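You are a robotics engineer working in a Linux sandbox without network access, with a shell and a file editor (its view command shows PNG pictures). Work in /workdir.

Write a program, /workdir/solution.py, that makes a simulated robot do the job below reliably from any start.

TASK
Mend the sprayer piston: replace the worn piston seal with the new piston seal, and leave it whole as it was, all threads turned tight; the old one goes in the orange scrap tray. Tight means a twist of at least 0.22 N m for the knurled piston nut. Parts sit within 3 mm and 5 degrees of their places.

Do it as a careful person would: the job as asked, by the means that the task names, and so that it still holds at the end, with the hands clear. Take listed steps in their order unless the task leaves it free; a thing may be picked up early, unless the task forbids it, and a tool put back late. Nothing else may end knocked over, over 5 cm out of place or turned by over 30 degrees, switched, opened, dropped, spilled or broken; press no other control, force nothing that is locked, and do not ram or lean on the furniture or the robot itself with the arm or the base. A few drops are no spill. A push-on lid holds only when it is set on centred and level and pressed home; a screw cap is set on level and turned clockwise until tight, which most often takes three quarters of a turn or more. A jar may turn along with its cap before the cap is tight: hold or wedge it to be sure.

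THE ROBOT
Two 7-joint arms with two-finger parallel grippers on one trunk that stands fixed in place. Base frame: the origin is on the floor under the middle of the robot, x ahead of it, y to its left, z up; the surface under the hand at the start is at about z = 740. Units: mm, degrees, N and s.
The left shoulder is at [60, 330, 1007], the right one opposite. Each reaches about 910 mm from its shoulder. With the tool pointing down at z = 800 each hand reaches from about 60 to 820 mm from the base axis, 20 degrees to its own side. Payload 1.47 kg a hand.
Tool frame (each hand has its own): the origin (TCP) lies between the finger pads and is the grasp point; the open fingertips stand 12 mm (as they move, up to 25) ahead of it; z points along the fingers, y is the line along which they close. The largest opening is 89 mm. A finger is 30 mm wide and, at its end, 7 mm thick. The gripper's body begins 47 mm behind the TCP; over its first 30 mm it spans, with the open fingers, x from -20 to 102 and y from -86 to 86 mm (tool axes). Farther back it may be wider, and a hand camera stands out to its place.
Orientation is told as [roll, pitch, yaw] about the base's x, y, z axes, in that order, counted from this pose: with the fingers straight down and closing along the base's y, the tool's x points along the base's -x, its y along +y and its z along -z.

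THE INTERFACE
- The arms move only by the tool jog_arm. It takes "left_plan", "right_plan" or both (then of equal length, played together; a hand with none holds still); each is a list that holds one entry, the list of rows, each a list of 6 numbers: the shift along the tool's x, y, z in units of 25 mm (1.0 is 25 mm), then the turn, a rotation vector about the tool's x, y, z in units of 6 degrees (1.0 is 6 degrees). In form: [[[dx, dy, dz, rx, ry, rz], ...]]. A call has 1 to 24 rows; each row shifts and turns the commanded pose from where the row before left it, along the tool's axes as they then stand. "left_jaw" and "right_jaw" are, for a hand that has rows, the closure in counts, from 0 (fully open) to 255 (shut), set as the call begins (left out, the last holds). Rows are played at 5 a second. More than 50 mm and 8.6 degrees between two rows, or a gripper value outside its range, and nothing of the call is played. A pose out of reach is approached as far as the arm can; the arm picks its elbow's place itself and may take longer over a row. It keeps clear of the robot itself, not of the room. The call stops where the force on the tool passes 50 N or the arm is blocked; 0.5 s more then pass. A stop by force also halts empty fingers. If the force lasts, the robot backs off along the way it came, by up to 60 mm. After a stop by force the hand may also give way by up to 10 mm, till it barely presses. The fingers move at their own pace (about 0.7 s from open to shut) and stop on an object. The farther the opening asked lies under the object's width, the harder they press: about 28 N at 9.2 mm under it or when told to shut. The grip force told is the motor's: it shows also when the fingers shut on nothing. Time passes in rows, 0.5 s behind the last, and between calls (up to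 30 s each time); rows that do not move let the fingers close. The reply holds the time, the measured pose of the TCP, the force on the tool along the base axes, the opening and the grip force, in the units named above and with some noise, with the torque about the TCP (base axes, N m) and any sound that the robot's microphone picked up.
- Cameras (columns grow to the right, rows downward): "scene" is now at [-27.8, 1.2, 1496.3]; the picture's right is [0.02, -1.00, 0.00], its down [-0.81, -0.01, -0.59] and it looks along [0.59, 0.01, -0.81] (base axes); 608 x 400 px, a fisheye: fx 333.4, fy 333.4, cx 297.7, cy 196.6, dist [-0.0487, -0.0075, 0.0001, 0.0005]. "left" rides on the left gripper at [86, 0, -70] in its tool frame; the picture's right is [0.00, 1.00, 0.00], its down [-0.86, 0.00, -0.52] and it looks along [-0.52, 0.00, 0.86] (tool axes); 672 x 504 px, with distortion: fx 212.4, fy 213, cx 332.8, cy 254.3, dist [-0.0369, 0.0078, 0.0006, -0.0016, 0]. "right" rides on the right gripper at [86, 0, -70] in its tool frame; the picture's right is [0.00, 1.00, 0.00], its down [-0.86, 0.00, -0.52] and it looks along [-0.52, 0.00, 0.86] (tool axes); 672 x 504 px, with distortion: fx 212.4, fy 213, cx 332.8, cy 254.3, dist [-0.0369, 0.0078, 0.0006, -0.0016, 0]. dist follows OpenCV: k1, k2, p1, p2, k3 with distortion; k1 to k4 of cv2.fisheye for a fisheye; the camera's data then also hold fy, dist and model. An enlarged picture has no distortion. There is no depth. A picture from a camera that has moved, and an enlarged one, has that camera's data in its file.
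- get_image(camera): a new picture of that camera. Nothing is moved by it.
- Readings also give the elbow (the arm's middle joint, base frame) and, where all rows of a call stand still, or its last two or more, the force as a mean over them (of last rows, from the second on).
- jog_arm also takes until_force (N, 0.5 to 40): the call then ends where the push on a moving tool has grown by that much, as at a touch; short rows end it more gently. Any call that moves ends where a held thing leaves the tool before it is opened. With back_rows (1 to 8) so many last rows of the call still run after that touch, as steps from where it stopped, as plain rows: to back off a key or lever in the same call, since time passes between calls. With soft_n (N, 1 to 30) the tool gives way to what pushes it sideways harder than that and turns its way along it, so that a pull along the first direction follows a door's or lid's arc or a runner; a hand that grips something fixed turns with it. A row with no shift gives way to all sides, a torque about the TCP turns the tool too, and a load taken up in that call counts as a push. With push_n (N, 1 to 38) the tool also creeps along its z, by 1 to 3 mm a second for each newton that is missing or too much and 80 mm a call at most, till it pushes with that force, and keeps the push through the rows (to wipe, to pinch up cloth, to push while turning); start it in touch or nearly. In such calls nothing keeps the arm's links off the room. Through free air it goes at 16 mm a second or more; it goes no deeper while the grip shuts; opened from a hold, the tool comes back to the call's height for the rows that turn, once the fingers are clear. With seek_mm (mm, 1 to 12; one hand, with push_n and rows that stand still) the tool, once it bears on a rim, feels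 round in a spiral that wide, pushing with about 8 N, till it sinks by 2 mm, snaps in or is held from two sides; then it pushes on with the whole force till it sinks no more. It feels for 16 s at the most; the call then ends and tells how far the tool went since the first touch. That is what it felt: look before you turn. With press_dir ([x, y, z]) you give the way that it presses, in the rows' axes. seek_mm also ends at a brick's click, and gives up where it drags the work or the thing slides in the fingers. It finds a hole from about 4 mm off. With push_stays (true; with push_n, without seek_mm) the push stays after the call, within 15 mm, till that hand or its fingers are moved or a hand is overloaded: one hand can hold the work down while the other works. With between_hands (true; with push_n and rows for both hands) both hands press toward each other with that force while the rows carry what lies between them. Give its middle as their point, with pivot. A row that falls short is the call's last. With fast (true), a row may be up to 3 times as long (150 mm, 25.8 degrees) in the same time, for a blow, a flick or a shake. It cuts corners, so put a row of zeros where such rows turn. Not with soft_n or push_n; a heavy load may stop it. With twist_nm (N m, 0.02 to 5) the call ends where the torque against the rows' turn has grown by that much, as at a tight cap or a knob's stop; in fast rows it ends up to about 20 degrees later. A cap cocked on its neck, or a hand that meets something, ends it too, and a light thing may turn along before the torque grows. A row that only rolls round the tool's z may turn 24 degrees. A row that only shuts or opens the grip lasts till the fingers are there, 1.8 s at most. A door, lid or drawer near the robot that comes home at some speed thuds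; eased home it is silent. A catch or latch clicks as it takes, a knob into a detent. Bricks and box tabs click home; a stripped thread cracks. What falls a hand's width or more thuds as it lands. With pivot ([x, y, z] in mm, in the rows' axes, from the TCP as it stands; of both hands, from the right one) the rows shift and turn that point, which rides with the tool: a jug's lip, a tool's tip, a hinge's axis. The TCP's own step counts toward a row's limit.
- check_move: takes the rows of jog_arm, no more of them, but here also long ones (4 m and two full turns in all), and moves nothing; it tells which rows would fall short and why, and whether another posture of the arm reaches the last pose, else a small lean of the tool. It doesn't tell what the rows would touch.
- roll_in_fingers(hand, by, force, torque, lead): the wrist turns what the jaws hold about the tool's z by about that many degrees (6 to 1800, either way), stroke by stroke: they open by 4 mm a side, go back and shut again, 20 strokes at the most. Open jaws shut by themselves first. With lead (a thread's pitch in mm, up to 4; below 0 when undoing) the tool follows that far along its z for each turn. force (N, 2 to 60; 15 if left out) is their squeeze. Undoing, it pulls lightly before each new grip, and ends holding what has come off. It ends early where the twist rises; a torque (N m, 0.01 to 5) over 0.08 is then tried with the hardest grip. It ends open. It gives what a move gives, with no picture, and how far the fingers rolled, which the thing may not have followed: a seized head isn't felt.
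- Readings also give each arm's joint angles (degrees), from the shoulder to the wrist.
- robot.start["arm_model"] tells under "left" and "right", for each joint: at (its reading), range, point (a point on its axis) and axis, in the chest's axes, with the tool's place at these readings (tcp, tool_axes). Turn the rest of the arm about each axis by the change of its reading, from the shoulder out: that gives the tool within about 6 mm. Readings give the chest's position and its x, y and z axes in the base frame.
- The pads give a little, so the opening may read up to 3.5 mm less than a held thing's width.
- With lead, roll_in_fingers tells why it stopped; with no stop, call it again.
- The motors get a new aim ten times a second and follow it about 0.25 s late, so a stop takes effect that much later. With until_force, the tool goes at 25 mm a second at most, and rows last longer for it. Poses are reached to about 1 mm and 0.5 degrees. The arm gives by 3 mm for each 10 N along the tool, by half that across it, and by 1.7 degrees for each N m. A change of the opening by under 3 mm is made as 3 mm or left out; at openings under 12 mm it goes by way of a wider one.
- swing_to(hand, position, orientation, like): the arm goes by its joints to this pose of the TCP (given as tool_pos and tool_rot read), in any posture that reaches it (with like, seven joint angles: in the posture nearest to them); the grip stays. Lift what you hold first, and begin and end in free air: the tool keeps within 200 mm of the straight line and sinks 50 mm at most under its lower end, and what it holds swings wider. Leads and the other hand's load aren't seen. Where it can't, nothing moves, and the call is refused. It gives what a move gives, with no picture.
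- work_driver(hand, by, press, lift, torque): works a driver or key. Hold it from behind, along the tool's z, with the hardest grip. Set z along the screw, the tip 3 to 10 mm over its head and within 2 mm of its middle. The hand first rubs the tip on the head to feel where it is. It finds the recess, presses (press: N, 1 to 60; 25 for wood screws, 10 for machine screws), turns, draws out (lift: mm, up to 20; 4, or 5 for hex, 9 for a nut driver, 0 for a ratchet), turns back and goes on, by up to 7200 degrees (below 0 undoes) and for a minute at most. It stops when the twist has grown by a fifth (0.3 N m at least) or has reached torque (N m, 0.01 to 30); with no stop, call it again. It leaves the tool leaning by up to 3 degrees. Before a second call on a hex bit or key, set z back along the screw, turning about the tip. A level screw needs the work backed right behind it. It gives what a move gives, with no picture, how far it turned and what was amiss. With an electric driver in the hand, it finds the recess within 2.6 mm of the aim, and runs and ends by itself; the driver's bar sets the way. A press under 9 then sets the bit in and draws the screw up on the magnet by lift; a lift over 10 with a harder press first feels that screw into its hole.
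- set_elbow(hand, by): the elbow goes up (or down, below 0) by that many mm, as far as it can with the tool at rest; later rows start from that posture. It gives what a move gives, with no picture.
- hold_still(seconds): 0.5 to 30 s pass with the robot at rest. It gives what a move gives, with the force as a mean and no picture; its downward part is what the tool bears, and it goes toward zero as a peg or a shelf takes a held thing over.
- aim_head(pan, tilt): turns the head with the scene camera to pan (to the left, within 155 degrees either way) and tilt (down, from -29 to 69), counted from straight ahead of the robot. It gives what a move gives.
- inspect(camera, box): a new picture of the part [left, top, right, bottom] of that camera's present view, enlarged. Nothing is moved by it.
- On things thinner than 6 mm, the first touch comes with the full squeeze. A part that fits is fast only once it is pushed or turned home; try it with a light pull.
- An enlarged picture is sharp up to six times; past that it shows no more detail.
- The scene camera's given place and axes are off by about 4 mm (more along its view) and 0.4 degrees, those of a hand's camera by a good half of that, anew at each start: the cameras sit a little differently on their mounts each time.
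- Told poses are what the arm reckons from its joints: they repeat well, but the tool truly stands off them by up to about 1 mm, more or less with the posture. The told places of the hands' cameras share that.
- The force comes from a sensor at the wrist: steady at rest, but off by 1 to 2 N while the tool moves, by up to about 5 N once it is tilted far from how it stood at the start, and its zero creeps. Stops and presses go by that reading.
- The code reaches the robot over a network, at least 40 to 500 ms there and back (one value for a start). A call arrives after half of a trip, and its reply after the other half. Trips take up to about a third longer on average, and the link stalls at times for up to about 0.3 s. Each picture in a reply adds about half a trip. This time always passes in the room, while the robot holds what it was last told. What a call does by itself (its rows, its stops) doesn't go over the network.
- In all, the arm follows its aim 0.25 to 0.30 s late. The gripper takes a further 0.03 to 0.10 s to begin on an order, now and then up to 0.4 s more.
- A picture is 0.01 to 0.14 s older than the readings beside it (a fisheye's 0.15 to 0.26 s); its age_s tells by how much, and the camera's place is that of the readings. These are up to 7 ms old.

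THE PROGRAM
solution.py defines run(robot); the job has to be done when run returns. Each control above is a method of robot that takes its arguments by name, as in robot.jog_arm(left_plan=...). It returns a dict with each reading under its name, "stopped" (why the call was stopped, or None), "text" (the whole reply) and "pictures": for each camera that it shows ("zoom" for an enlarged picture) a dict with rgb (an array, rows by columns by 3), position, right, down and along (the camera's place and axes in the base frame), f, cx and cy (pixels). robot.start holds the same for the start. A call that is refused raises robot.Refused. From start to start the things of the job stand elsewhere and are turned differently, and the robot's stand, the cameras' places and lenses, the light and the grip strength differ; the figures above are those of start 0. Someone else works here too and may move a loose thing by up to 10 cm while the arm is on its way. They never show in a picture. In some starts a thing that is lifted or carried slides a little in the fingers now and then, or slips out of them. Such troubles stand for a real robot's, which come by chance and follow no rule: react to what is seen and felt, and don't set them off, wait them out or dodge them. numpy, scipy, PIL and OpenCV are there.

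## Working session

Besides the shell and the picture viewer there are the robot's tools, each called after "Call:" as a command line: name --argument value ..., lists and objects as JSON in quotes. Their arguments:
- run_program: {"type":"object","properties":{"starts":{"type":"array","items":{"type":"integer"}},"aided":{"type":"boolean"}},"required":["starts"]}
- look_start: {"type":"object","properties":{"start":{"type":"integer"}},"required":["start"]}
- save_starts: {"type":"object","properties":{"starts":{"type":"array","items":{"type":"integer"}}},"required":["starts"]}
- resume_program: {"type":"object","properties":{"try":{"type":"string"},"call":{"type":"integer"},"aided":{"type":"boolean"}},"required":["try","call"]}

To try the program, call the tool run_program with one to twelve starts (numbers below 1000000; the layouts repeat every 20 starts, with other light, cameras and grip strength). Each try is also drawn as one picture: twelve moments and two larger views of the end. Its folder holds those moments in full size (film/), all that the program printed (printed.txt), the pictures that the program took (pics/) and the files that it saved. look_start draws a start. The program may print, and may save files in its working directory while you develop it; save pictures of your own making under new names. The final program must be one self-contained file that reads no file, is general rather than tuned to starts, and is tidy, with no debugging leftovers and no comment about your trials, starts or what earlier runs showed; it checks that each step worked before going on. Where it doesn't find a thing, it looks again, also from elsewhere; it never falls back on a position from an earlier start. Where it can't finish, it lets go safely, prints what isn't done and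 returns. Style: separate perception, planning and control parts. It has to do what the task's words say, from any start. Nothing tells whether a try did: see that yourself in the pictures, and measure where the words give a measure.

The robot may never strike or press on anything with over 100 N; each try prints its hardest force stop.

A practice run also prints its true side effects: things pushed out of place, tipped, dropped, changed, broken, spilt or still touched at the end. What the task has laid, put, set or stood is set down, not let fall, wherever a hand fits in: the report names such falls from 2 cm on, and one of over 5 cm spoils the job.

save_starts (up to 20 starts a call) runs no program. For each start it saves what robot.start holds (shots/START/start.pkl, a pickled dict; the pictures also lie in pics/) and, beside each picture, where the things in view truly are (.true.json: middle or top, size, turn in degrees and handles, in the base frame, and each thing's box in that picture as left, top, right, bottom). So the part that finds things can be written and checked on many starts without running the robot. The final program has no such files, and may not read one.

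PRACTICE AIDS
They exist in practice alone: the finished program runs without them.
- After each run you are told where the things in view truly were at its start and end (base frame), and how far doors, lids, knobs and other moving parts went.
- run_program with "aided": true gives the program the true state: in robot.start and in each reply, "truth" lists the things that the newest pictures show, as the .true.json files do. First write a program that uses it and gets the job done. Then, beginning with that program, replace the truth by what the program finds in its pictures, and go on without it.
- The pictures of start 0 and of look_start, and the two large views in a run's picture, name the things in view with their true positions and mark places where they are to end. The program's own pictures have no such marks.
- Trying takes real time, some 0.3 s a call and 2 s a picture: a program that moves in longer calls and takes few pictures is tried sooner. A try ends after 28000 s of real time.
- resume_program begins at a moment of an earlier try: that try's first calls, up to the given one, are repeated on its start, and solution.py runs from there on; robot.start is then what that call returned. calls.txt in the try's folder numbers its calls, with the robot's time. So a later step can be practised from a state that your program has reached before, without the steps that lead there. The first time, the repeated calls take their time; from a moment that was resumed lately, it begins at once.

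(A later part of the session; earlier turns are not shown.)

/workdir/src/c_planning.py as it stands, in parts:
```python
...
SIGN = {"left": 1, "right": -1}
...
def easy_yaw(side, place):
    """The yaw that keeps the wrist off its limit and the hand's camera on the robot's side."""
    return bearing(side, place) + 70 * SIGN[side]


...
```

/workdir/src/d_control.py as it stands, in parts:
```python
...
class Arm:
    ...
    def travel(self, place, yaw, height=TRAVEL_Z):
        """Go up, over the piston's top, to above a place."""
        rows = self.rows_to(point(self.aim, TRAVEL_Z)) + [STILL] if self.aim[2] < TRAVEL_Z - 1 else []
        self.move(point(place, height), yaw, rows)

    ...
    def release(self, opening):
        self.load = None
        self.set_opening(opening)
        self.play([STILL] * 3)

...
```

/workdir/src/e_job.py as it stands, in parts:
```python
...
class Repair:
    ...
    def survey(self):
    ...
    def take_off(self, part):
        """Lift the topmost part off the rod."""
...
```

```bash
cd /workdir && cat src/c_planning.py src/d_control.py
```

```text
# ---------------------------------------------------------------------------------------------
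# Planning
# ---------------------------------------------------------------------------------------------

SIGN = {"left": 1, "right": -1}
SHOULDER = {"left": np.array([60.0, 330.0]), "right": np.array([60.0, -330.0])}
NEAREST, FARTHEST = 235.0, 695.0     # reach from the shoulder with the fingers pointing down
STROKE = 270.0                       # the wrist's turn between two grips; a whole number of knurls
TRAVEL_Z = TABLE_Z + 190             # a held part passes over the piston at this height of the TCP
REST_Z = TABLE_Z + 360
TIP_AHEAD = 24.0                     # from the TCP to the tips of fingers that hold a part


def in_reach(side, place):
    return NEAREST <= distance(SHOULDER[side], place) <= FARTHEST


def nearer_side(place):
    return min(SIGN, key=lambda side: distance(SHOULDER[side], place))


def resting_place(side):
    return point(SHOULDER[side] + [250, 0], REST_Z)


def bearing(side, place):
    offset = np.asarray(place[:2]) - SHOULDER[side]
    return float(np.degrees(np.arctan2(offset[1], offset[0])))


def easy_yaw(side, place):
    """The yaw that keeps the wrist off its limit and the hand's camera on the robot's side."""
    return bearing(side, place) + 70 * SIGN[side]


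def stroke_ends(side, place):
    """The lowest and the highest yaw of the wrist's stroke over a place."""
    middle = bearing(side, place) + 180 * SIGN[side]
    return middle - STROKE / 2, middle + STROKE / 2


def tool_axes(yaw):
    """The axes of a tool that points straight down."""
    return Rotation.from_euler("z", yaw, degrees=True).as_matrix() @ np.diag([-1.0, 1.0, -1.0])


def grip_depth(shape):
    """From the TCP down to a held part's underside. Seals are held high, or the palm meets the rod."""
    return TIP_AHEAD + (7.6 if shape in (NEW_SEAL, WORN_SEAL) else 3.0)


def piston_posts(foot, built_to):
    """The piston, built up to a height, and its stand as upright posts: (x, y, radius, top)."""
    plate = foot[:2] + grid(span(40, 10), span(60, 10)).reshape(-1, 2)
    levels = ((35, BLOCK_TOP), (22, built_to), (10, STUD_TOP))
    return [(*cell, 4.0, foot[2] + PLATE_TOP) for cell in plate] \
        + [(*foot[:2], radius, foot[2] + top) for radius, top in levels]


def backdrop_posts(table):
    cells, heights = table.cells[::4, ::4], table.backdrop[::4, ::4]
    near = (heights > 0) & (heights < 300)
    return [(x, y, 5.0, z + height) for (x, y, z), height in zip(cells[near], heights[near])]


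def tray_posts(tray, floor):
    cells = tray.centre + grid(span(75, 5), span(75, 5)).reshape(-1, 2)
    return [(*cell, 2.0, floor + TRAY_RIM) for cell in cells[np.abs(tray.margin(cells) + 1) < 3]]


def clearance(tcp, yaw, opening, posts):
    """The least gap between the hand and the posts."""
    half = opening / 2
    # Boxes of the hand: least and greatest x, half width, and height of the underside over the TCP.
    boxes = np.array([(-15, 15, half + 9, -24), (-15, 15, half + 16, -10), (-18, 18, half + 28, 6),
                      (-20, 20, half + 42, 22), (-20, 105, 50, 47), (-45, 110, 50, 70)])[:, None]
    posts = np.array(posts)
    local = (posts[:, :2] - tcp[:2]) @ tool_axes(yaw)[:2, :2]
    out_x = np.maximum(np.maximum(boxes[..., 0] - local[:, 0], local[:, 0] - boxes[..., 1]), 0)
    out_y = np.maximum(np.abs(local[:, 1]) - boxes[..., 2], 0)
    over = tcp[2] + boxes[..., 3] - posts[:, 3]
    return float(np.where(over > 4, np.inf, np.hypot(out_x, out_y) - posts[:, 2]).min())


def grasp_yaw(side, tcp, opening, posts, blocked=()):
    """The yaw nearest to the easy one at which the hand clears the posts."""
    easy = easy_yaw(side, tcp)

    def cost(yaw):
        tried = sum(abs((yaw - other + 90) % 180 - 90) < 30 for other in blocked)
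        return 0.06 * abs(yaw - easy) - min(clearance(tcp, yaw, opening, posts), 15) + 15 * tried

    return min(easy + SIGN[side] * np.arange(-40, 251, 5), key=cost)


def parking_place(table, foot, sides, taken):
    """A bare place near the piston that the given arms reach with ease, away from what is taken."""
    cells, room = table.cells, table.room

    def away_from(place):
        return np.linalg.norm(cells[..., :2] - place[:2], axis=-1)

    fit = (room >= 40) & (away_from(foot) >= 135) & (cells[..., 0] <= foot[0] + 20)
    cost = away_from(foot) + 4 * np.maximum(60 - room, 0) + 0.3 * away_from(SHOULDER[sides[0]])
    for side in sides:
        stretch = away_from(SHOULDER[side])
        fit &= (stretch >= NEAREST + 30) & (stretch <= FARTHEST - 15)
        cost += 2 * np.maximum(np.abs(stretch - (NEAREST + FARTHEST) / 2) - 130, 0)
    for place, gap in taken:
        fit &= away_from(place) >= gap
    if not fit.any():
        raise Unfinished("there is no room on the table to set a part down")
    return cells[fit][cost[fit].argmin()]


def tray_spot(side, tray):
    """The place in the tray for an arm to lay a seal at: its middle, or up to 15 mm nearer if need be."""
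    to_shoulder = SHOULDER[side] - tray.centre
    return tray.centre + unit(to_shoulder) * np.clip(np.linalg.norm(to_shoulder) - FARTHEST + 5, 0, 15)


# ---------------------------------------------------------------------------------------------
# Control
# ---------------------------------------------------------------------------------------------

EASY_JOINTS = [25.0, -40.0, -18.0, 130.0, -12.0, 90.0, -120.0]
STILL = [0.0] * 6


class Slipped(Exception):
    """The held part has left the fingers."""


class Arm:
    """One arm, with its fingers pointing down. Rows are relative, so it keeps track of its aim."""

    def __init__(self, robot, side):
        self.robot, self.side = robot, side
        self.reading = robot.start
        self.jaw = 0
        self.load = None                 # the shape of the part that it carries
        self.camera_errors = []          # seen less true places of held parts, in the tool's axes
        camera = robot.start["pictures"][side]
        self.camera_axes = np.array([camera["right"], camera["down"], camera["along"]]) @ self.axes
        self.camera_place = (np.array(camera["position"]) - self.position) @ self.axes
        self.resync()

    def read(self, name):
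        return np.array(self.reading[f"{self.side}_{name}"], float)

    @property
    def position(self):
        return self.read("tool_pos")

    @property
    def axes(self):
        return Rotation.from_euler("xyz", self.read("tool_rot"), degrees=True).as_matrix() @ tool_axes(0)

    @property
    def opening(self):
        return float(self.read("gripper_width"))

    @property
    def twist(self):
        return float(self.read("torque")[2])

    def resync(self):
        """Take the measured pose as the aim. The last joint tells which turn the yaw is on."""
        self.aim, self.aim_axes = self.position, self.axes
        rough = bearing(self.side, self.aim) + SIGN[self.side] * (self.read("joint angles")[6] + 180)
        self.yaw = rough + (self.read("tool_rot")[2] - rough + 180) % 360 - 180

    def set_opening(self, opening):
        """Set the opening that the fingers go to as the next move begins."""
        self.jaw = int(np.clip(round((88.8 - opening) / 0.35), 0, 255))

    def rows_to(self, position, yaw=None, step=45.0, turn=8.0):
        """Rows that take the aim to a pose: first upright, then along a straight line."""
        yaw = self.yaw if yaw is None else yaw
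        lean = Rotation.from_matrix(self.aim_axes.T @ tool_axes(self.yaw)).as_rotvec(degrees=True)
        count = int(np.ceil(np.linalg.norm(lean) / 8 - 0.002))
        rows = [[0, 0, 0, *(lean / count / 6)] for _ in range(count)]
        shift, roll = position - self.aim, yaw - self.yaw
        count = max(1, int(np.ceil(max(np.linalg.norm(shift) / step, abs(roll) / turn))))
        for i in range(count):
            rows.append([*(shift @ tool_axes(self.yaw + roll * i / count) / count / 25), 0, 0, -roll / count / 6])
        self.aim, self.yaw, self.aim_axes = np.array(position, float), yaw, tool_axes(yaw)
        return rows

    def play(self, rows, **limits):
        """Play rows and tell whether they ran to their end."""
        for first in range(0, len(rows), 24):
            plan = [[[float(value) for value in row] for row in rows[first:first + 24]]]
            self.reading = self.robot.jog_arm(**{f"{self.side}_plan": plan, f"{self.side}_jaw": self.jaw}, **limits)
            if self.reading["stopped"]:
                self.resync()
                break
        if self.load and not self.holds(self.load):
            self.load = None
            raise Slipped
        return not self.reading["stopped"]

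    def holds(self, shape):
        left = "left the tool" in (self.reading["stopped"] or "")
        return abs(self.opening - 2 * shape.radius + 0.5) < 3.5 and not left

    def move(self, position, yaw=None, rows=()):
        """Go through free air, after any rows that lead up to it."""
        done = self.play([*rows, *self.rows_to(position, yaw)])
        yaw = self.yaw if yaw is None else yaw
        if not done or np.linalg.norm(self.position - position) > 5:
            self.resync()
            if not self.play(self.rows_to(position, yaw, step=20), until_force=15) \
                    or np.linalg.norm(self.position - position) > 5:
                self.resync()
                raise Unfinished(f"the {self.side} hand cannot get to {np.round(position)}")

    def travel(self, place, yaw, height=TRAVEL_Z):
        """Go up, over the piston's top, to above a place."""
        rows = self.rows_to(point(self.aim, TRAVEL_Z)) + [STILL] if self.aim[2] < TRAVEL_Z - 1 else []
        self.move(point(place, height), yaw, rows)

    def feel(self, position, force=5.0, step=4.0):
        """Go slowly toward a position and tell whether something was touched on the way."""
        return not self.play(self.rows_to(position, step=step), until_force=force)

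    def settle(self, position):
        """Take out what the arm is off its aim by."""
        for _ in range(3):
            self.resync()
            upright = np.hypot(*self.read("tool_rot")[:2]) < 0.35
            if upright and distance(self.aim, position) < 0.5 and abs(self.aim[2] - position[2]) < 1.2:
                break
            self.play(self.rows_to(position) + [STILL])

    def grip(self, shape):
        """Shut the fingers on a part and tell whether they found its width."""
        self.set_opening(2 * shape.radius - 12)
        self.play([STILL] * 4)
        return self.holds(shape)

    def release(self, opening):
        self.load = None
        self.set_opening(opening)
        self.play([STILL] * 3)

    def screw(self, axis, yaw, press=0.0, **limits):
        """Turn what the fingers hold to a yaw, following the thread; the fingers shut first."""
        self.set_opening(2 * NUT.radius - 12)
        rows = [STILL] * 2 + self.rows_to(point(axis, self.aim[2] - press))
        rows += self.rows_to(self.aim + UP * PITCH * (yaw - self.yaw) / 360, yaw, turn=23)
        return self.play(rows, **limits)

    def wind_back(self, yaw):
        """Open the fingers a little and roll the wrist to a yaw."""
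        self.set_opening(2 * NUT.radius + 15)
        self.play([STILL] * 2 + self.rows_to(self.aim, yaw, turn=23))

    def comes_along(self):
        """Pull lightly on what the fingers hold and tell whether it rises."""
        start, height, force = self.aim, self.position[2], self.read("force")[2]
        self.play(self.rows_to(start + 3 * UP, step=1.5) + [STILL] * 2)
        if self.position[2] - height > 1.8 and self.read("force")[2] - force > -4.5:
            return True
        self.play(self.rows_to(start))
        return False

    def wring(self):
        """Turn a seated nut on by small steps until the pads have ridden over two of its flats.

        Returns the twist that was reached at three of the steps at least."""
        zero, twists = self.twist, []
        self.grip(NUT)
        for _ in range(26):
            self.play(self.rows_to(self.aim, self.yaw - 2.5) + [STILL] * 3)
            twists.append(self.twist - zero)
        return sorted(twists)[-3]

    def swing_home(self):
        """Swing to the resting place, in the posture that the job is done in. Tells whether it could."""
        place = resting_place(self.side)
        try:
            self.reading = self.robot.swing_to(hand=self.side, position=place.tolist(), like=EASY_JOINTS,
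                                               orientation=[0, 0, easy_yaw(self.side, place)])
        except self.robot.Refused:
            return False
        self.resync()
        return True

    def rest(self):
        """Go out of the head camera's sight of the work."""
        place = resting_place(self.side)
        self.travel(place, easy_yaw(self.side, place), REST_Z)
        self.swing_home()

    def unwind(self):
        """Go to rest from whichever posture the arm stands in."""
        if self.aim[2] < REST_Z - 40:
            self.move(point(self.aim, REST_Z - 40))
        if not self.swing_home():
            self.rest()

    def view_of(self, picture):
        """A picture of the hand's camera as a view, and the TCP's place in it."""
        axes = np.array([picture["right"], picture["down"], picture["along"]]).T @ self.camera_axes
        correction = -axes @ np.median(self.camera_errors or [np.zeros(3)], axis=0)
        tcp = np.array(picture["position"]) - axes @ self.camera_place
        return View(picture, axes, 0.0 if self.load else self.opening, correction), tcp

    def look(self):
        return self.view_of(self.robot.get_image(camera=self.side)["pictures"][self.side])[0]

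    def look_at_load(self):
        """Where the held part's underside is in the tool's axes, and the sighting of it."""
        view, tcp = self.view_of(self.robot.inspect(camera=self.side, box=[250, 205, 420, 375])["pictures"]["zoom"])
        sighting = find_held(view, self.load, tcp, view.tool_axes, grip_depth(self.load))
        return (sighting.place - tcp) @ view.tool_axes, sighting

    def note_camera_error(self, true_offset):
        """Learn how the camera sits from a held part whose place in the fingers is known."""
        offset, sighting = self.look_at_load()
        if sighting.edges > 0.6 and sighting.tilt < 2:
            self.camera_errors.append(offset - true_offset + np.median(self.camera_errors or [np.zeros(3)], axis=0))
```

```bash
cd /workdir && cat src/e_job.py src/z_debug.py src/z_exp.py build.sh
```

```text
# ---------------------------------------------------------------------------------------------
# The job
# ---------------------------------------------------------------------------------------------

TRIES = 6
TIGHT = 0.22                   # N m
WORK_AREA = np.array([540.0, 0.0, TABLE_Z])


@dataclass(eq=False)
class Part:
    shape: Shape
    seat: float                # the height of its underside on the piston, over the table
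    on_rod: bool = True
    place: np.ndarray = None   # where its underside was last known to lie, once off the rod


class Repair:
    def __init__(self, robot):
        self.robot = robot
        self.arms = {side: Arm(robot, side) for side in SIGN}
        self.active = None     # the arm that is out over the table
        self.fitter = None     # the arm that works on the piston
        self.foot = None       # where the piston's axis meets the table
        self.tray = None
        self.table = None
        self.spoilt = []       # places that turned out not to be bare
        self.worn, self.new = Part(WORN_SEAL, SEAL_SEAT), Part(NEW_SEAL, SEAL_SEAT, on_rod=False)
        heights = np.cumsum([SEAL_SEAT + NEW_SEAL.height] + [shape.height for shape in PACKING])
        self.packing = [Part(shape, float(seat)) for shape, seat in zip(PACKING, heights)]
        self.nut = Part(NUT, NUT_SEAT)
        self.parts = [self.worn, self.new, *self.packing, self.nut]

    def steps(self):
        """What is to be done, in order: (words, action, arguments)."""
        return [("find the piston, the new seal and the tray", self.survey, ()),
                ("take the nut off", self.set_aside, (self.nut,)),
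                *[(f"take the {part.shape.name} off", self.set_aside, (part,)) for part in self.packing[::-1]],
                ("lay the worn seal in the scrap tray", self.scrap, (self.worn,)),
                *[(f"put the {part.shape.name} on", self.fit, (part,)) for part in [self.new, *self.packing]],
                ("start the nut on its thread", self.fit, (self.nut,)),
                ("turn the nut tight", self.tighten, ()),
                ("check the finished piston", self.check_piston, ())]

    # --- Looking -------------------------------------------------------------------------------

    def use(self, side):
        """The arm of a side, with the other one out of its way."""
        if self.active and self.active.side != side:
            self.active.rest()
        self.active = self.arms.get(side)
        return self.active

    def head_views(self):
        """Views of the work from the head, with the arms out of the way."""
        self.use(None)
        for pan, tilt in ((0, 52), (22, 50), (-22, 50), (0, 40)):
            self.robot.aim_head(pan=pan, tilt=tilt)
            yield View(self.robot.inspect(camera="scene", box=[145, 95, 455, 325])["pictures"]["zoom"])

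    def search_views(self, last_place):
        """Views in which to look for a thing: from over its last place, from the head, from all round."""
        if last_place is not None and self.active and in_reach(self.active.side, last_place):
            self.active.travel(last_place, easy_yaw(self.active.side, last_place))
            yield self.active.look()
        yield next(self.head_views())
        for offset, turn in (((0, 0), 120), ((-60, 170), 0), ((-60, -170), 0), ((-170, 0), 110)):
            place = self.foot[:2] + offset
            side = self.fitter.side if in_reach(self.fitter.side, place) else nearer_side(place)
            if in_reach(side, place):
                self.use(side).travel(place, easy_yaw(side, place) + SIGN[side] * turn)
                yield self.active.look()
        yield from self.head_views()

    def sight(self, view, part, centre, reach):
        """Where a view shows a loose part on the table or in the tray, or None."""
        others = [other.place for other in self.parts if other is not part and other.place is not None]
        sightings = find(view, part.shape, point(centre, self.foot[2]), reach)
        if self.tray and distance(self.tray.centre, centre) < reach + 60:
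            in_tray = find(view, part.shape, point(self.tray.centre, self.foot[2] + TRAY_FLOOR), 45)
            sightings = [s for s in in_tray if self.tray.margin(s.place) > 10] \
                + [s for s in sightings if self.tray.margin(s.place) <= 10]
        sightings = [s for s in sightings if distance(s.place, self.foot) > 40 and self.table.is_open(s.place)
                     and all(distance(s.place, other) > 20 for other in others)
                     and any(in_reach(side, s.place) for side in SIGN)]
        return max(sightings, key=lambda s: s.score).place if sightings else None

    def search(self, part):
        for view in self.search_views(part.place):
            place = self.sight(view, part, self.foot, 380)
            if place is not None:
                part.place = place
                return
        raise Unfinished(f"the {part.shape.name} is nowhere to be seen within reach")

    def search_tray(self):
        for view in self.search_views(self.tray and self.tray.centre):
            self.tray = find_tray(view, self.foot, 380)
            if self.tray:
                return
        raise Unfinished("the scrap tray is nowhere to be seen")

    def survey(self):
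        for arm in self.arms.values():
            arm.unwind()
        for view in self.head_views():
            for sighting in find(view, PISTON, WORK_AREA, 380)[:1]:
                if in_reach(nearer_side(sighting.place), sighting.place) and self.measure_piston(sighting.place):
                    view.eye += self.foot - sighting.place
                    self.tray = find_tray(view, self.foot, 380)
                    if self.tray is None:
                        self.search_tray()
                    self.table = map_table(view, self.foot, self.tray)
                    self.new.place = self.sight(view, self.new, self.foot, 380)
                    if self.new.place is None:
                        self.search(self.new)
                    return
            self.use(None)
        raise Unfinished("the piston is nowhere to be seen within reach")

    def measure_piston(self, guess):
        """Find the axis from two opposite looks, in which the camera's error cancels, and feel the top."""
        arm = self.fitter = self.use("left" if in_reach("left", guess) else "right")
        arm.set_opening(60)
        places = []
        for turn in (0, 180):
            arm.travel(places[0] if places else guess, easy_yaw(arm.side, guess) + SIGN[arm.side] * turn,
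                       TRAVEL_Z + 15)
            places += [sighting.place for sighting in find(arm.look(), PISTON, guess, 40)[:1]]
        if len(places) < 2:
            return False
        self.foot = np.mean(places, axis=0)
        top = self.feel_nut_top()
        if top is None or abs(top - NUT_TOP - TABLE_Z) > 12:
            return False
        self.foot[2] = top - NUT_TOP
        return True

    def feel_nut_top(self):
        """The height of the nut's top, felt with the shut fingers, or None."""
        arm = self.fitter
        arm.set_opening(0)
        arm.move(self.foot + (NUT_TOP + TIP_AHEAD + 17) * UP, easy_yaw(arm.side, self.foot))
        touched = arm.feel(self.foot + (NUT_TOP + TIP_AHEAD - 14) * UP, force=3, step=2)
        top = arm.position[2] - TIP_AHEAD
        arm.move(point(self.foot, TRAVEL_Z))
        return top if touched else None

    # --- Moving loose parts --------------------------------------------------------------------

    def posts(self, without):
        """What the hand has to keep clear of, but for one part."""
        built_to = max([SEAL_SEAT] + [part.seat + part.shape.height for part in self.parts if part.on_rod])
        loose = [(*part.place[:2], part.shape.radius, part.place[2] + part.shape.height)
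                 for part in self.parts if part is not without and part.place is not None]
        return piston_posts(self.foot, built_to) + tray_posts(self.tray, self.foot[2]) + loose \
            + backdrop_posts(self.table)

    def pick(self, part, side):
        """Pick a loose part up, with the hand of a side if that reaches it."""
        blocked, opening = [], 2 * part.shape.radius + 18
        for _ in range(TRIES + 2):
            arm = self.use(side if in_reach(side, part.place) else nearer_side(part.place))
            yaw = grasp_yaw(arm.side, part.place + grip_depth(part.shape) * UP, opening, self.posts(part), blocked)
            arm.set_opening(opening)
            arm.travel(part.place, yaw)
            arm.move(point(part.place, self.foot[2] + 115))
            place = self.sight(arm.look(), part, part.place, 120)
            if place is None:
                blocked.append(yaw)
                self.search(part)
                continue
            shift, part.place = distance(place, part.place), place
            if shift > 10:
                continue
            arm.move(point(place, arm.aim[2]))
            if arm.feel(place + grip_depth(part.shape) * UP, step=5):
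                blocked.append(yaw)
            elif arm.grip(part.shape):
                arm.load, part.place = part.shape, None
                return
            else:
                arm.release(opening)
        raise Unfinished(f"the {part.shape.name} could not be picked up")

    def lay_down(self, arm, part, place):
        """Lower the held part from above a place until it rests there, and let go. Tells whether it did."""
        goal = place + grip_depth(part.shape) * UP
        arm.move(point(place, self.foot[2] + 85))
        touched = arm.feel(goal + 12 * UP, step=5) or arm.feel(goal - 8 * UP, force=4, step=2)
        if not touched or arm.position[2] > goal[2] + 9:
            return False
        arm.release(2 * part.shape.radius + 12)
        part.place = np.array(place)
        return True

    def park(self, arm, part, sides):
        """Set the held part down on bare table where the arms of `sides` reach it."""
        for _ in range(TRIES):
            taken = [(other.place, 85) for other in self.parts if other.place is not None]
            taken += [(self.tray.centre, 120)] + [(place, 50) for place in self.spoilt]
            place = parking_place(self.table, self.foot, sides, taken)
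            arm.travel(place, grasp_yaw(arm.side, place + grip_depth(part.shape) * UP, 62, self.posts(part)))
            if is_bare(arm.look(), place) and self.lay_down(arm, part, place):
                return
            self.spoilt.append(place)
        raise Unfinished(f"no bare place was found for the {part.shape.name}")

    def take(self, part, side):
        """Get a part into the hand of a side, by way of the table if only the other one reaches it."""
        for _ in range(TRIES):
            if self.arms[side].load:
                return self.arms[side]
            if self.active and self.active.load:
                self.park(self.active, part, (side, self.active.side))
            elif part.on_rod:
                self.take_off(part)
            else:
                self.pick(part, side)
        raise Unfinished(f"the {side} hand cannot get hold of the {part.shape.name}")

    def carry(self, part, attempt):
        """Repeat an attempt at moving a part until it works, finding the part again if it slips out."""
        for _ in range(TRIES):
            try:
                if attempt(part):
                    return
            except Slipped:
                self.find_dropped(part)
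        raise Unfinished(f"the {part.shape.name} could not be put in its place")

    def find_dropped(self, part):
        arm = self.active
        below = point(arm.position, self.foot[2])
        arm.release(62)
        part.on_rod, part.place = False, None
        if distance(below, self.foot) < 30:
            arm.travel(self.foot, easy_yaw(arm.side, self.foot))
            seat = STUD_TOP - 5 if part is self.nut else part.seat
            part.on_rod = bool(find(arm.look(), part.shape, self.foot + seat * UP, 5))
        if not part.on_rod:
            part.place = below
            self.search(part)

    def set_aside(self, part):
        def attempt(part):
            self.park(self.take(part, self.fitter.side), part, (self.fitter.side,))
            return True

        self.carry(part, attempt)

    def scrap(self, part):
        def attempt(part):
            side = self.fitter.side
            if not in_reach(side, tray_spot(side, self.tray)):
                side = nearer_side(self.tray.centre)
            if not in_reach(side, tray_spot(side, self.tray)):
                raise Unfinished("the scrap tray is out of reach")
            arm = self.take(part, side)
            place = point(tray_spot(side, self.tray), self.foot[2] + TRAY_FLOOR)
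            arm.travel(place, grasp_yaw(side, place + grip_depth(part.shape) * UP, 56, self.posts(part)))
            tray = find_tray(arm.look(), point(place, self.foot[2]), 120)
            if tray is None:
                self.park(arm, part, (side,))
                self.search_tray()
                return False
            self.tray = tray
            return distance(tray_spot(side, tray), place) < 10 \
                and self.lay_down(arm, part, place) and self.lies_in_tray(arm, part)

        self.carry(part, attempt)

    def lies_in_tray(self, arm, part):
        arm.travel(part.place, arm.yaw)
        view = arm.look()
        self.tray = find_tray(view, point(part.place, self.foot[2]), 120) or self.tray
        place = self.sight(view, part, part.place, 120)
        if place is None:
            self.search(part)
        else:
            part.place = place
        return self.tray.margin(part.place) > 15

    # --- Work on the piston --------------------------------------------------------------------

    def over_rod(self, part, height):
        """Where the TCP is when a part is held on the axis with its underside at a height."""
        return self.foot + (height + grip_depth(part.shape)) * UP

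    def take_off(self, part):
        """Lift the topmost part off the rod."""
        arm = self.use(self.fitter.side)
        if part is self.nut:
            self.unscrew()
        else:
            arm.set_opening(60)
            arm.travel(self.foot, easy_yaw(arm.side, self.foot))
            if arm.feel(self.over_rod(part, part.seat), step=5):
                raise Unfinished(f"the hand cannot get down to the {part.shape.name}")
            arm.settle(self.over_rod(part, part.seat))
            if not arm.grip(part.shape):
                raise Unfinished(f"the {part.shape.name} is not where it belongs on the rod")
        offset = (self.foot + part.seat * UP - arm.position) @ arm.axes
        arm.load, part.on_rod = part.shape, False
        if arm.feel(self.over_rod(part, STUD_TOP + 6), force=25, step=5):
            part.on_rod = True
            arm.release(60)
            return
        arm.move(point(self.foot, TRAVEL_Z))
        if part is not self.nut:
            arm.note_camera_error(offset)

    def unscrew(self):
        """Turn the nut until it comes along with a light pull. It ends in the fingers."""
        arm = self.fitter
        low, high = stroke_ends(arm.side, self.foot)
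        arm.set_opening(60)
        arm.travel(self.foot, low)
        if arm.feel(self.over_rod(self.nut, self.nut.seat)):
            raise Unfinished("the hand cannot get down to the nut")
        arm.settle(self.over_rod(self.nut, self.nut.seat))
        arm.aim = self.over_rod(self.nut, self.nut.seat)
        for stroke in range(16):
            if not arm.screw(self.foot, high) or not arm.holds(NUT):
                raise Unfinished("the nut does not turn")
            if arm.aim[2] > self.over_rod(self.nut, STUD_TOP - 7)[2] and arm.comes_along():
                return
            arm.wind_back(low)
        raise Unfinished("the nut does not come off")

    def fit(self, part):
        """Put a part on the rod."""
        def attempt(part):
            arm = self.take(part, self.fitter.side)
            arm.travel(self.foot, easy_yaw(arm.side, self.foot))
            offset, sighting = arm.look_at_load()
            if sighting.edges < 0.6 or sighting.tilt > 2.5 or abs(offset[0]) > 9 \
                    or abs(offset[2] - grip_depth(part.shape)) > 3:
                self.park(arm, part, (arm.side,))
                return False
            return self.start_nut(offset) if part is self.nut else self.slide_on(part, offset)

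        self.carry(part, attempt)

    def slide_on(self, part, offset):
        """Slide the held ring, whose underside is at `offset` in the hand, down to its seat."""
        arm = self.fitter
        level = self.foot - arm.aim_axes @ offset       # the TCP for a ring on the axis, at table height
        arm.move(level + (STUD_TOP + 8) * UP)
        if arm.feel(level + (SHANK_TOP + 7) * UP, force=6):
            return False
        arm.settle(level + (SHANK_TOP + 7) * UP)
        arm.feel(level + (part.seat - 4) * UP, force=8)
        if arm.position[2] - level[2] > part.seat + 2.5:
            arm.play([STILL] * 4, push_n=10, seek_mm=4)
            arm.resync()
        if abs(arm.position[2] - level[2] - part.seat) > 2.5:
            arm.feel(point(arm.aim, level[2] + STUD_TOP + 6), force=25, step=5)
            return False
        arm.release(60)
        part.on_rod = True
        return True

    def start_nut(self, offset):
        """Set the held nut on the stud and turn it until a light pull no longer lifts it."""
        arm = self.fitter
        low, high = stroke_ends(arm.side, self.foot)
        arm.play(arm.rows_to(arm.aim, high, turn=23))
        level = self.foot - arm.aim_axes @ offset
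        arm.move(level + (STUD_TOP + 4) * UP)
        arm.settle(level + (STUD_TOP + 4) * UP)
        arm.feel(level + (STUD_TOP - 10) * UP, force=4, step=1.5)
        if arm.position[2] - level[2] > STUD_TOP - 3.5:
            arm.play([STILL] * 4, push_n=6, seek_mm=3)
            arm.resync()
        if abs(arm.position[2] - level[2] - STUD_TOP + 6) > 2.5:
            arm.move(point(arm.aim, TRAVEL_Z))
            return False
        arm.load, self.nut.on_rod = None, True
        arm.release(52)
        arm.settle(self.over_rod(self.nut, STUD_TOP - 5))
        arm.aim = self.over_rod(self.nut, STUD_TOP - 5)
        for stroke in range(5):
            arm.screw(self.foot, low, press=0.6)
            if stroke >= 1:
                if not arm.comes_along():
                    return True
                arm.play(arm.rows_to(self.over_rod(self.nut, STUD_TOP - 6)))
            arm.wind_back(high)
        raise Unfinished("the nut does not take on the thread")

    def tighten(self):
        """Run the nut down until the twist rises, then wring it until it has borne more than enough."""
        arm = self.fitter
        low, high = stroke_ends(arm.side, self.foot)
        lowest, seated = self.over_rod(self.nut, NUT_SEAT + 1)[2], False
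        for _ in range(20):
            arm.wind_back(high)
            arm.play(arm.rows_to(point(self.foot, max(arm.aim[2], lowest))))
            if not seated:
                seated = not arm.screw(self.foot, low, twist_nm=0.15)
                continue
            twist = arm.wring()
            if twist > 1.2 * TIGHT:
                arm.release(60)
                print(f"The nut has borne a twist of {twist:.2f} N m.")
                return
            seated = False
        raise Unfinished("the nut does not get tight")

    def check_piston(self):
        arm = self.fitter
        arm.travel(self.foot, easy_yaw(arm.side, self.foot), TRAVEL_Z + 15)
        if not find(arm.look(), PISTON, self.foot, 5):
            raise Unfinished("the piston does not look whole")
        top = self.feel_nut_top()
        if top is None or abs(top - self.foot[2] - NUT_TOP) > 1.5:
            raise Unfinished("the nut does not sit at its height")

    def clear_away(self):
        """Set down whatever is still held, let go, and take the hands away."""
        arm = self.active
        if arm is None:
            return
        try:
            if arm.load:
                held = next(part for part in self.parts
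                            if part.shape is arm.load and not part.on_rod and part.place is None)
                self.park(arm, held, (arm.side,))
        except (Unfinished, Slipped, self.robot.Refused) as trouble:
            print(f"The held part could not be set down: {trouble}")
        if not arm.load:
            arm.release(max(arm.opening, 56))
        arm.rest()


def run(robot):
    repair = Repair(robot)
    steps = repair.steps()
    try:
        while steps:
            _, action, arguments = steps[0]
            action(*arguments)
            steps.pop(0)
        print("The piston is whole on its new seal, the nut is tight and the worn seal is in the scrap tray.")
    except (Unfinished, robot.Refused) as trouble:
        print(f"Stopped: {trouble}. Not done: {'; '.join(words for words, _, _ in steps)}.")
    try:
        repair.clear_away()
    except (Unfinished, Slipped, robot.Refused) as trouble:
        print(f"The hands are not clear: {trouble}.")


# ---- development logging only ----
import time as _time, traceback as _tb, sys as _sys
_LOG=open('log.txt','w',buffering=1); _T0=_time.time()
def log(*a): print(*a,file=_LOG)
class _Spy:
    def __init__(s,r): s._r=r; s.start=r.start; s.Refused=r.Refused; s.n=0; s.seen={}
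    def __getattr__(s,name):
        f=getattr(s._r,name)
        def call(**k):
            who=[fr.name for fr in _tb.extract_stack()[-6:-1] if fr.name not in('play','call','wrapped','attempt','carry','run','_run','<module>')]
            try: r=f(**k)
            except s._r.Refused as e: log('REFUSED',name,e); raise
            s.n+=1
            h='right' if ('right_plan' in k or 'right' in (k.get('hand'),k.get('camera'))) else 'left'
            o={a:b for a,b in k.items() if not a.endswith(('_plan','like','box','camera','hand'))}
            ex=[l for l in r['text'].split('\n') if any(w in l for w in('reach','sound','felt','sank','went','thud','click','crack'))]
            if name in('get_image','inspect','aim_head'): log(s.n,r.get('time'),name,k.get('camera'),'/'.join(who[-3:]))
            else: log(s.n,r['time'],'/'.join(who[-3:]),h[0],r[h+'_tool_pos'],r[h+'_tool_rot'],'F',r[h+'_force'],'Tz',r[h+'_torque'][2],'w',r[h+'_gripper_width'],r[h+'_finger_force'],'j',round(r[h+'_joint angles'][0]),round(r[h+'_joint angles'][6]),*[f'{a.split("_")[0]}={b}' for a,b in o.items() if 'jaw' not in a],(r['stopped'] or '')[:110],*ex)
            for t in r.get('truth',[]):
                if 'centre' in t and any(w in t['name'] for w in('piston','ring','gland','tray')):
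                    pass
            if r.get('truth') and name in('get_image','inspect'):
                log('      TRUE',*['%s%s t%s'%(t['name'][:5],[int(x) for x in t['centre']],t.get('tilt')) for t in r['truth'] if 'centre' in t and any(w in t['name'] for w in('piston','ring','gland','tray'))])
            return r
        return call
def _trace(name,show):
    owner,attr=(globals(),name) if '.' not in name else (globals()[name.split('.')[0]],name.split('.')[1])
    f=owner[attr] if isinstance(owner,dict) else getattr(owner,attr)
    def wrapped(*a,**k):
        r=f(*a,**k); log('   >>',attr,show(r,*a)); return r
    if isinstance(owner,dict): owner[attr]=wrapped
    else: setattr(owner,attr,wrapped)
_s=lambda s:'%s e%.2f c%.2f tilt%.1f'%(s.place.round(1),s.edges,s.colour,s.tilt)
_trace('find',lambda r,v,sh,*a:[sh.name[:7]]+[_s(s) for s in r])
_trace('find_tray',lambda r,*a:r)
_trace('is_bare',lambda r,*a:r)
_trace('Arm.look_at_load',lambda r,a:(a.load.name[:7],r[0].round(2).tolist(),_s(r[1]),np.round(a.camera_errors,1).tolist()[-1:]))
_trace('Arm.wring',lambda r,*a:r)
_trace('Arm.comes_along',lambda r,*a:r)
_trace('Repair.measure_piston',lambda r,s,*a:(r,s.foot))
_trace('Repair.feel_nut_top',lambda r,s,*a:r)
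_run=run
def run(robot):
    _run(_Spy(robot)); log('END real',_time.time()-_T0)

def _nut(robot):
    r=robot.inspect(camera='left',box=[300,240,340,280])
    for t in r.get('truth',[]):
        if 'knurled' in t['name']: return t
def _run(robot):
    rp=Repair(robot); arm=rp.fitter=rp.active=rp.arms['left']; arm.unwind()
    S=[t for t in robot.start['truth'] if 'knurled' in t['name']][0]; log(S)
    rp.foot=point(S['centre'],740); low,high=stroke_ends('left',rp.foot)
    P=open('exp.txt','w',buffering=1)
    def ang():
        t=_nut(robot); return t.get('yaw') if t else None
    def step(d,n,tag):
        for k in range(n):
            arm.play(arm.rows_to(arm.aim,arm.yaw+d)+[STILL]*3); T=[arm.twist]
            for _ in range(3): arm.reading=robot.hold_still(seconds=0.5); T.append(arm.twist)
            print(tag,'yaw',arm.read('tool_rot')[2],'w',arm.opening,'N',arm.read('finger_force'),'T',T,'mean %.2f'%np.mean(T),'nut',ang(),file=P)
    arm.set_opening(60); arm.travel(rp.foot,low+40); arm.move(rp.over_rod(rp.nut,NUT_SEAT)); arm.settle(rp.over_rod(rp.nut,NUT_SEAT))
    arm.screw(rp.foot,arm.yaw); print('start',ang(),file=P)
    step(2.5,6,'loosen')
    arm.screw(rp.foot,arm.yaw+100); print('loose',ang(),file=P)
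    arm.screw(rp.foot,arm.yaw-95); print('back',ang(),file=P)
    step(-2.5,22,'tighten')
    arm.release(52); print('released',ang(),file=P)
    arm.screw(rp.foot,arm.yaw); print('regrip',ang(),file=P)
    step(2.5,8,'loosen')
    arm.screw(rp.foot,arm.yaw+150); print('loose',ang(),file=P)
    arm.wind_back(high-100)
    r=arm.reading=robot.roll_in_fingers(hand='left',by=400,force=30,lead=1.75,torque=0.4); print(r['text'],file=P); arm.resync()
    print('rolled',ang(),file=P)
    r=arm.reading=robot.roll_in_fingers(hand='left',by=100,force=60,lead=1.75,torque=0.6); print(r['text'],file=P); arm.resync()
    print('rolled',ang(),file=P)
#!/bin/bash
cd /workdir; cat src/a_head.py src/b_perception.py src/c_planning.py src/d_control.py src/e_job.py > solution.py
for x in "$@"; do cat src/$x.py >> solution.py; done
python3 -m py_compile solution.py && wc -l solution.py
```

```bash
cd /workdir && cat digest.py show.py ed.py plib.py && python3 digest.py 013 | head -80 && ls runs | tail -15 && cat runs/013_start47/printed.txt | head -20
```

```text
import sys,glob,re,numpy as np
for d in sorted(glob.glob('runs/%s_*'%sys.argv[1])):
    L=open(d+'/log.txt').read().split('\n'); ev=[]
    F=0;j=[];off=[];pk=0
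    for l in L:
        m=re.search(r' F \[(.*?)\].* j (-?\d+) (-?\d+)',l)
        if m: 
            f=np.linalg.norm(eval(m[1])); j.append((int(m[2]),int(m[3])))
            if f>F: F=f; Fl=' '.join(l.split()[:3:2])
        if 'left the tool' in l or 'thud' in l or 'crack' in l or 'REFUSED' in l or 'seek=' in l or 'blocked' in l or 'short' in l or 'out of reach' in l: ev.append(re.sub(r'; the commanded pose is now the measured one','',l)[:250])
        if 'find_dropped/release' in l and 'left the tool' not in ''.join(ev[-1:]): ev.append(l[:200])
        if '>> look_at_load' in l: 
            o=eval(re.search(r'\[.*?\]',l)[0]); e=re.search(r' e(\S+) .*tilt([\d.]+)',l); off.append('%.0f/%.0f/%s/%.0f'%(o[0],o[2],e[1][2:],float(e[2])))
    n=lambda s:sum(s in l for l in L)
    j=np.array(j); foot=[l for l in L if 'measure_piston (True' in l]
    print(d[5:],'maxF %.0f'%F,Fl,'j1',j[:,0].min(),j[:,0].max(),'j7',j[:,1].min(),j[:,1].max(),'looks',n('pick/look'),'search',n('search_views/look')+n('search_views/head'),'parks',n('is_bare'),'bad',n('is_bare False'),'wring',n('>> wring'),re.findall(r'feel_nut_top ([\d.]+)$','\n'.join(L),re.M),np.round(eval(re.search(r'\[.*\]',foot[0])[0]),1)[:2] if foot else None)
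    if len(sys.argv)>2: print('    ',*off)
    for e in ev: print('     !',e)
import sys,re
d,a,b=sys.argv[1],int(sys.argv[2]),int(sys.argv[3]); on=False
for l in open('runs/%s/log.txt'%d):
    m=re.match(r'(\d+) ',l)
    if m: on=a<=int(m[1])<=b
    if on and ('TRUE' not in l or len(sys.argv)>4):
        l=l.replace('; the commanded pose is now the measured one','').replace('(left hand): ','').replace('the force on the tool changed by as much as was asked','FORCE').replace('stopped in ','').replace(', ',' ').replace('the left tool went since the first touch','went')
        print(l.rstrip()[:230])
def sub(f,*pairs):
    s=open('/workdir/src/'+f+'.py').read()
    for a,b in pairs:
        assert s.count(a)==1,(f,a,s.count(a))
        s=s.replace(a,b)
    open('/workdir/src/'+f+'.py','w').write(s)
def between(f,a,b,new):
    s=open('/workdir/src/'+f+'.py').read()
    i=s.index(a); j=s.index(b,i) if b else len(s)
    open('/workdir/src/'+f+'.py','w').write(s[:i]+new+s[j:])
import json, glob, numpy as np, cv2, time, os
import camlib
exec(''.join(open('/workdir/src/'+f+'.py').read() for f in ['a_head','b_perception','c_planning','d_control','e_job']))
CAM=np.array([[0,1,0],[-.857,0,-.515],[-.515,0,.857]])
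def hand_axes(p):
    A=np.array([p['right'],p['down'],p['along']]); return A.T@CAM
def view(path,gap=60):
    p=camlib.load(path[:-4] if path.endswith('.png') else path)
    hand=p['position'][2]<1400
    return View(p,hand_axes(p) if hand else None,gap)
def overlay(v,shape,s,half=45,size=260):
    px=outline(v,shape,s.place,s.axis,8)[0]
    c=px.mean(0); h=max(half*v.pixels_per_mm(s.place),np.abs(px-c).max()+4); k=size/(2*h)
    M=np.array([[k,0,size/2-k*c[0]],[0,k,size/2-k*c[1]]])
    im=cv2.warpAffine(np.ascontiguousarray(v.picture['rgb']),M,(size,size),flags=cv2.INTER_CUBIC)
    for q in px: 
        u=(q-c)*k+size/2; cv2.circle(im,(int(round(u[0])),int(round(u[1]))),1 if size>300 else 0,(0,255,0),-1)
    return im
def tile(ims,cols,out):
    h=max(i.shape[0] for i in ims); w=max(i.shape[1] for i in ims)
    W=np.zeros((h*((len(ims)+cols-1)//cols),w*cols,3),np.uint8)
    for k,i in enumerate(ims): W[h*(k//cols):h*(k//cols)+i.shape[0],w*(k%cols):w*(k%cols)+i.shape[1]]=i
    cv2.imwrite(out,W[...,::-1])
def truth(d):
    T={}
    for t in json.load(open(d+'/truth.json')): T[t['name']]=np.array(t.get('centre',t.get('top')))
    return T
013_start47 maxF 9 187 fit/slide_on j1 5 64 j7 -135 127 looks 9 search 1 parks 5 bad 0 wring 1 ['889.1', '889.1'] [540.1 -30.3]
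     ! 35 106.0 take/take_off/move l [539.9, -30.0, 929.9] [0.1, -0.1, -81.8] F [-0.1, 0.0, 0.1] Tz 0.0 w 24.3 0.0 j 62 125 stopped in row 1 (left hand): the held thing left the tool
     ! 187 439.0 fit/slide_on l [537.7, -32.1, 851.2] [0.6, -0.7, 35.3] F [6.7, 4.0, 5.1] Tz 0.02 w 43.5 27.5 j 34 -105 push=10 seek=4  the left tool went since the first touch: [-0.2, -0.4, -2.3]
     ! 202 475.1 fit/slide_on l [538.6, -31.1, 863.2] [0.3, -0.5, 34.0] F [-0.8, 0.3, 0.6] Tz 0.02 w 43.2 26.6 j 32 -106 push=10 seek=4 stopped in row 4 (left hand): it sank and bears again, or is held from two sides; the commanded pose is now th the left t
     ! 223 510.8 travel/move l [511.2, 103.4, 928.8] [0.0, 0.2, 43.3] F [-0.4, 0.0, -0.4] Tz 0.0 w 25.3 0.1 j 22 -110 stopped in row 5 (left hand): the held thing left the tool
013_start49 maxF 7 30 take_off/unscrew/comes_along j1 -29 53 j7 -134 138 looks 8 search 1 parks 6 bad 0 wring 1 ['890.4', '890.2'] [640.   69.9]
     ! 38 118.9 park/travel/move l [507.5, 97.8, 929.2] [0.0, 0.0, 42.7] F [0.1, -0.6, 0.2] Tz 0.0 w 24.4 0.0 j 35 -111 stopped in row 8 (left hand): the held thing left the tool heard: thud
013_start60 maxF 8 29 take_off/unscrew/comes_along j1 11 52 j7 -134 134 looks 6 search 0 parks 5 bad 0 wring 1 ['889.3', '889.2'] [490.4  69.3]
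013_start61 maxF 8 186 slide_on/feel j1 -1 60 j7 -135 134 looks 9 search 5 parks 8 bad 0 wring 1 ['889.3', '889.3'] [540.4 120.3]
     ! 40 117.9 park/lay_down/feel l [408.2, 148.6, 789.3] [0.3, -0.1, 42.3] F [-0.5, 0.3, 0.4] Tz 0.0 w 24.8 0.1 j 52 -113 until=5.0 stopped in row 9 (left hand): the held thing left the tool
013_start62 maxF 8 147 fit/slide_on j1 14 57 j7 -143 134 looks 8 search 0 parks 5 bad 0 wring 1 ['888.7', '888.9'] [489.4  70.7]
     ! 147 367.7 fit/slide_on l [486.6, 68.7, 841.5] [0.0, -1.3, 40.3] F [-0.2, -0.5, 8.3] Tz 0.03 w 42.5 24.8 j 41 -109 push=10 seek=4  the left tool went since the first touch: [-0.7, -0.2, -1.1]
013_start63 maxF 18 178 fit/slide_on j1 13 63 j7 -138 132 looks 7 search 1 parks 6 bad 0 wring 1 ['889.0', '888.9'] [540.2 169. ]
     ! 80 191.2 park/lay_down/feel l [347.6, 134.1, 784.5] [-0.1, -0.1, 35.6] F [0.0, -0.3, 0.1] Tz 0.01 w 32.4 0.1 j 56 -109 until=5.0 stopped in row 9 (left hand): the held thing left the tool
     ! 178 397.7 fit/slide_on l [537.6, 168.3, 863.4] [-0.5, -1.1, 50.0] F [15.2, -8.8, 4.0] Tz -0.02 w 42.9 25.0 j 40 -115 push=10 seek=4  the left tool went since the first touch: [-1.3, 0.3, -0.5]
     ! 210 457.9 fit/start_nut l [539.5, 170.1, 898.1] [0.1, -0.3, -63.8] F [0.4, -0.3, -1.8] Tz -0.01 w 36.3 28.1 j 61 125 push=6 seek=3 stopped in row 4 (left hand): it sank and bears again, or is held from two sides; the commanded pose is now th the left
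013_start64 maxF 6 36 take_off/unscrew/comes_along j1 -8 49 j7 -143 134 looks 8 search 3 parks 5 bad 0 wring 1 ['888.7', '888.5'] [539.7  19.8]
013_start65 maxF 6 207 start_nut/comes_along j1 9 52 j7 -136 136 looks 6 search 0 parks 5 bad 0 wring 1 ['889.4', '889.3'] [439.2 119.9]
     ! 49 131.5 take/take_off/feel l [439.2, 119.7, 911.7] [0.5, 0.1, 40.6] F [0.0, -0.1, 0.1] Tz 0.0 w 32.5 0.0 j 40 -110 until=25 stopped in row 7 (left hand): the held thing left the tool
013_start66 maxF 7 127 slide_on/feel j1 2 52 j7 -135 123 looks 6 search 0 parks 5 bad 0 wring 1 ['889.4', '889.4'] [641.3 121.3]
     ! 157 396.0 fit/slide_on l [639.1, 118.9, 852.5] [0.2, -0.8, 48.9] F [0.1, 0.4, 0.4] Tz 0.0 w 42.9 24.5 j 20 -110 push=10 seek=4 stopped in row 4 (left hand): it sank and bears again, or is held from two sides; the commanded pose is now th the left too
     ! 198 480.3 fit/start_nut l [640.6, 119.9, 899.2] [0.1, 0.0, -64.8] F [-0.1, 0.5, 0.3] Tz 0.01 w 35.7 28.5 j 46 122 push=6 seek=3 stopped in row 4 (left hand): it sank and bears again, or is held from two sides; the commanded pose is now th the left to
013_start71 maxF 6 158 slide_on/feel j1 6 51 j7 -132 124 looks 7 search 1 parks 6 bad 0 wring 1 ['889.4', '889.7'] [640.   19.8]
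013_start75 maxF 7 176 slide_on/feel j1 13 57 j7 -134 124 looks 8 search 0 parks 7 bad 0 wring 1 ['889.7', '889.7'] [589.2 120.9]
     ! 50 133.8 take/take_off/feel l [590.1, 121.1, 911.6] [-0.1, 0.3, 48.5] F [0.2, 0.1, 0.1] Tz -0.01 w 32.4 0.0 j 39 -116 until=25 stopped in row 8 (left hand): the held thing left the tool
     ! 97 222.3 take/take_off/feel l [589.4, 121.0, 882.4] [-0.4, 0.0, 48.4] F [0.4, -0.2, -0.2] Tz -0.01 w 32.8 0.0 j 36 -116 until=25 stopped in row 8 (left hand): the held thing left the tool
     ! 120 267.5 take/take_off/feel l [589.4, 120.7, 878.7] [0.4, -0.1, 48.5] F [0.1, 0.1, -0.2] Tz 0.0 w 32.8 0.0 j 35 -115 until=25 stopped in row 11 (left hand): the held thing left the tool
013_start78 maxF 10 203 fit/slide_on j1 -4 42 j7 -134 128 looks 11 search 0 parks 8 bad 0 wring 1 ['889.1', '889.2'] [690.7  70.1]
     ! 203 442.4 fit/slide_on l [688.1, 68.4, 864.1] [-0.2, -0.8, 47.4] F [8.0, -1.0, 5.8] Tz -0.02 w 42.4 24.5 j 18 -106 push=10 seek=4  the left tool went since the first touch: [-0.9, 0.1, -0.9]
012_start49
012_start52
012_start55
013_start47
013_start49
013_start60
013_start61
013_start62
013_start63
013_start64
013_start65
013_start66
013_start71
013_start75
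013_start78
The nut has borne a twist of 0.50 N m.
The piston is whole on its new seal, the nut is tight and the worn seal is in the scrap tray.
```

View /workdir/start0/pics/000_scene.png

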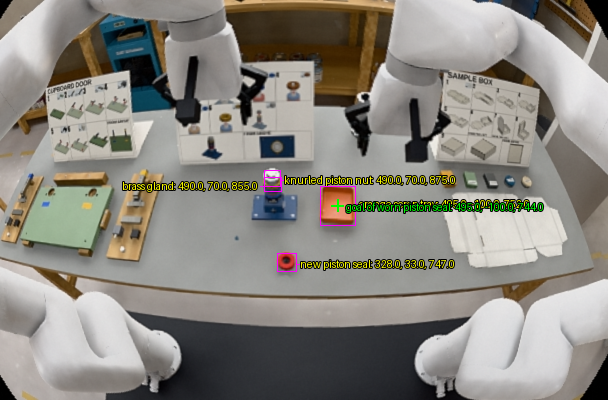

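```bash
cd /workdir && cp src/z_exp.py bak/z_exp_twist.py && cat > src/z_exp.py <<'EOF'

import json as _json
def _truth(robot,cam='left'):
    r=robot.get_image(camera=cam)
    return r,[t for t in r.get('truth',[]) if 'centre' in t and any(w in t['name'] for w in('piston','ring','gland','tray'))]
def _run(robot):
    rp=Repair(robot); rp.survey(); arm=rp.fitter
    rng=np.random.default_rng(int(abs(rp.foot[0]*1000+rp.foot[1]*77)))
    P=open('exp.txt','w',buffering=1); print('foot',rp.foot,file=P); data=[]
    for part in [rp.nut,*rp.packing[::-1],rp.worn]:
        try:
            rp.take_off(part)
            if not arm.load: rp.take_off(part)
            d=rng.uniform(12,75); a=rng.uniform(70,290)
            off=d*np.array([np.cos(np.radians(a)),np.sin(np.radians(a)),0])
            arm.travel(rp.foot+off,easy_yaw(arm.side,rp.foot))
        except Slipped:
            d=a=-1; off=np.zeros(3)
        arm.release(62); robot.hold_still(seconds=1.5)
        seen={}
        for turn in (0,100,200):
            arm.travel(rp.foot+off,easy_yaw(arm.side,rp.foot)+SIGN[arm.side]*turn)
            r,T=_truth(robot,arm.side)
            data.append(dict(n=robot.n,part=part.shape.name,truth=T,eye=list(map(float,r['pictures'][arm.side]['position']))))
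            for t in T: seen[t['name']]=t
        print(part.shape.name,'d %.0f a %.0f'%(d,a),*['%s %s t%s y%s'%(n,(np.array(t['centre'])-rp.foot).round().astype(int),t.get('tilt'),t.get('yaw')) for n,t in seen.items() if part.shape.name.split()[0] in n],file=P)
        _json.dump(data,open('data.json','w'))
EOF
./build.sh z_debug z_exp
```

```text
1225 solution.py
```

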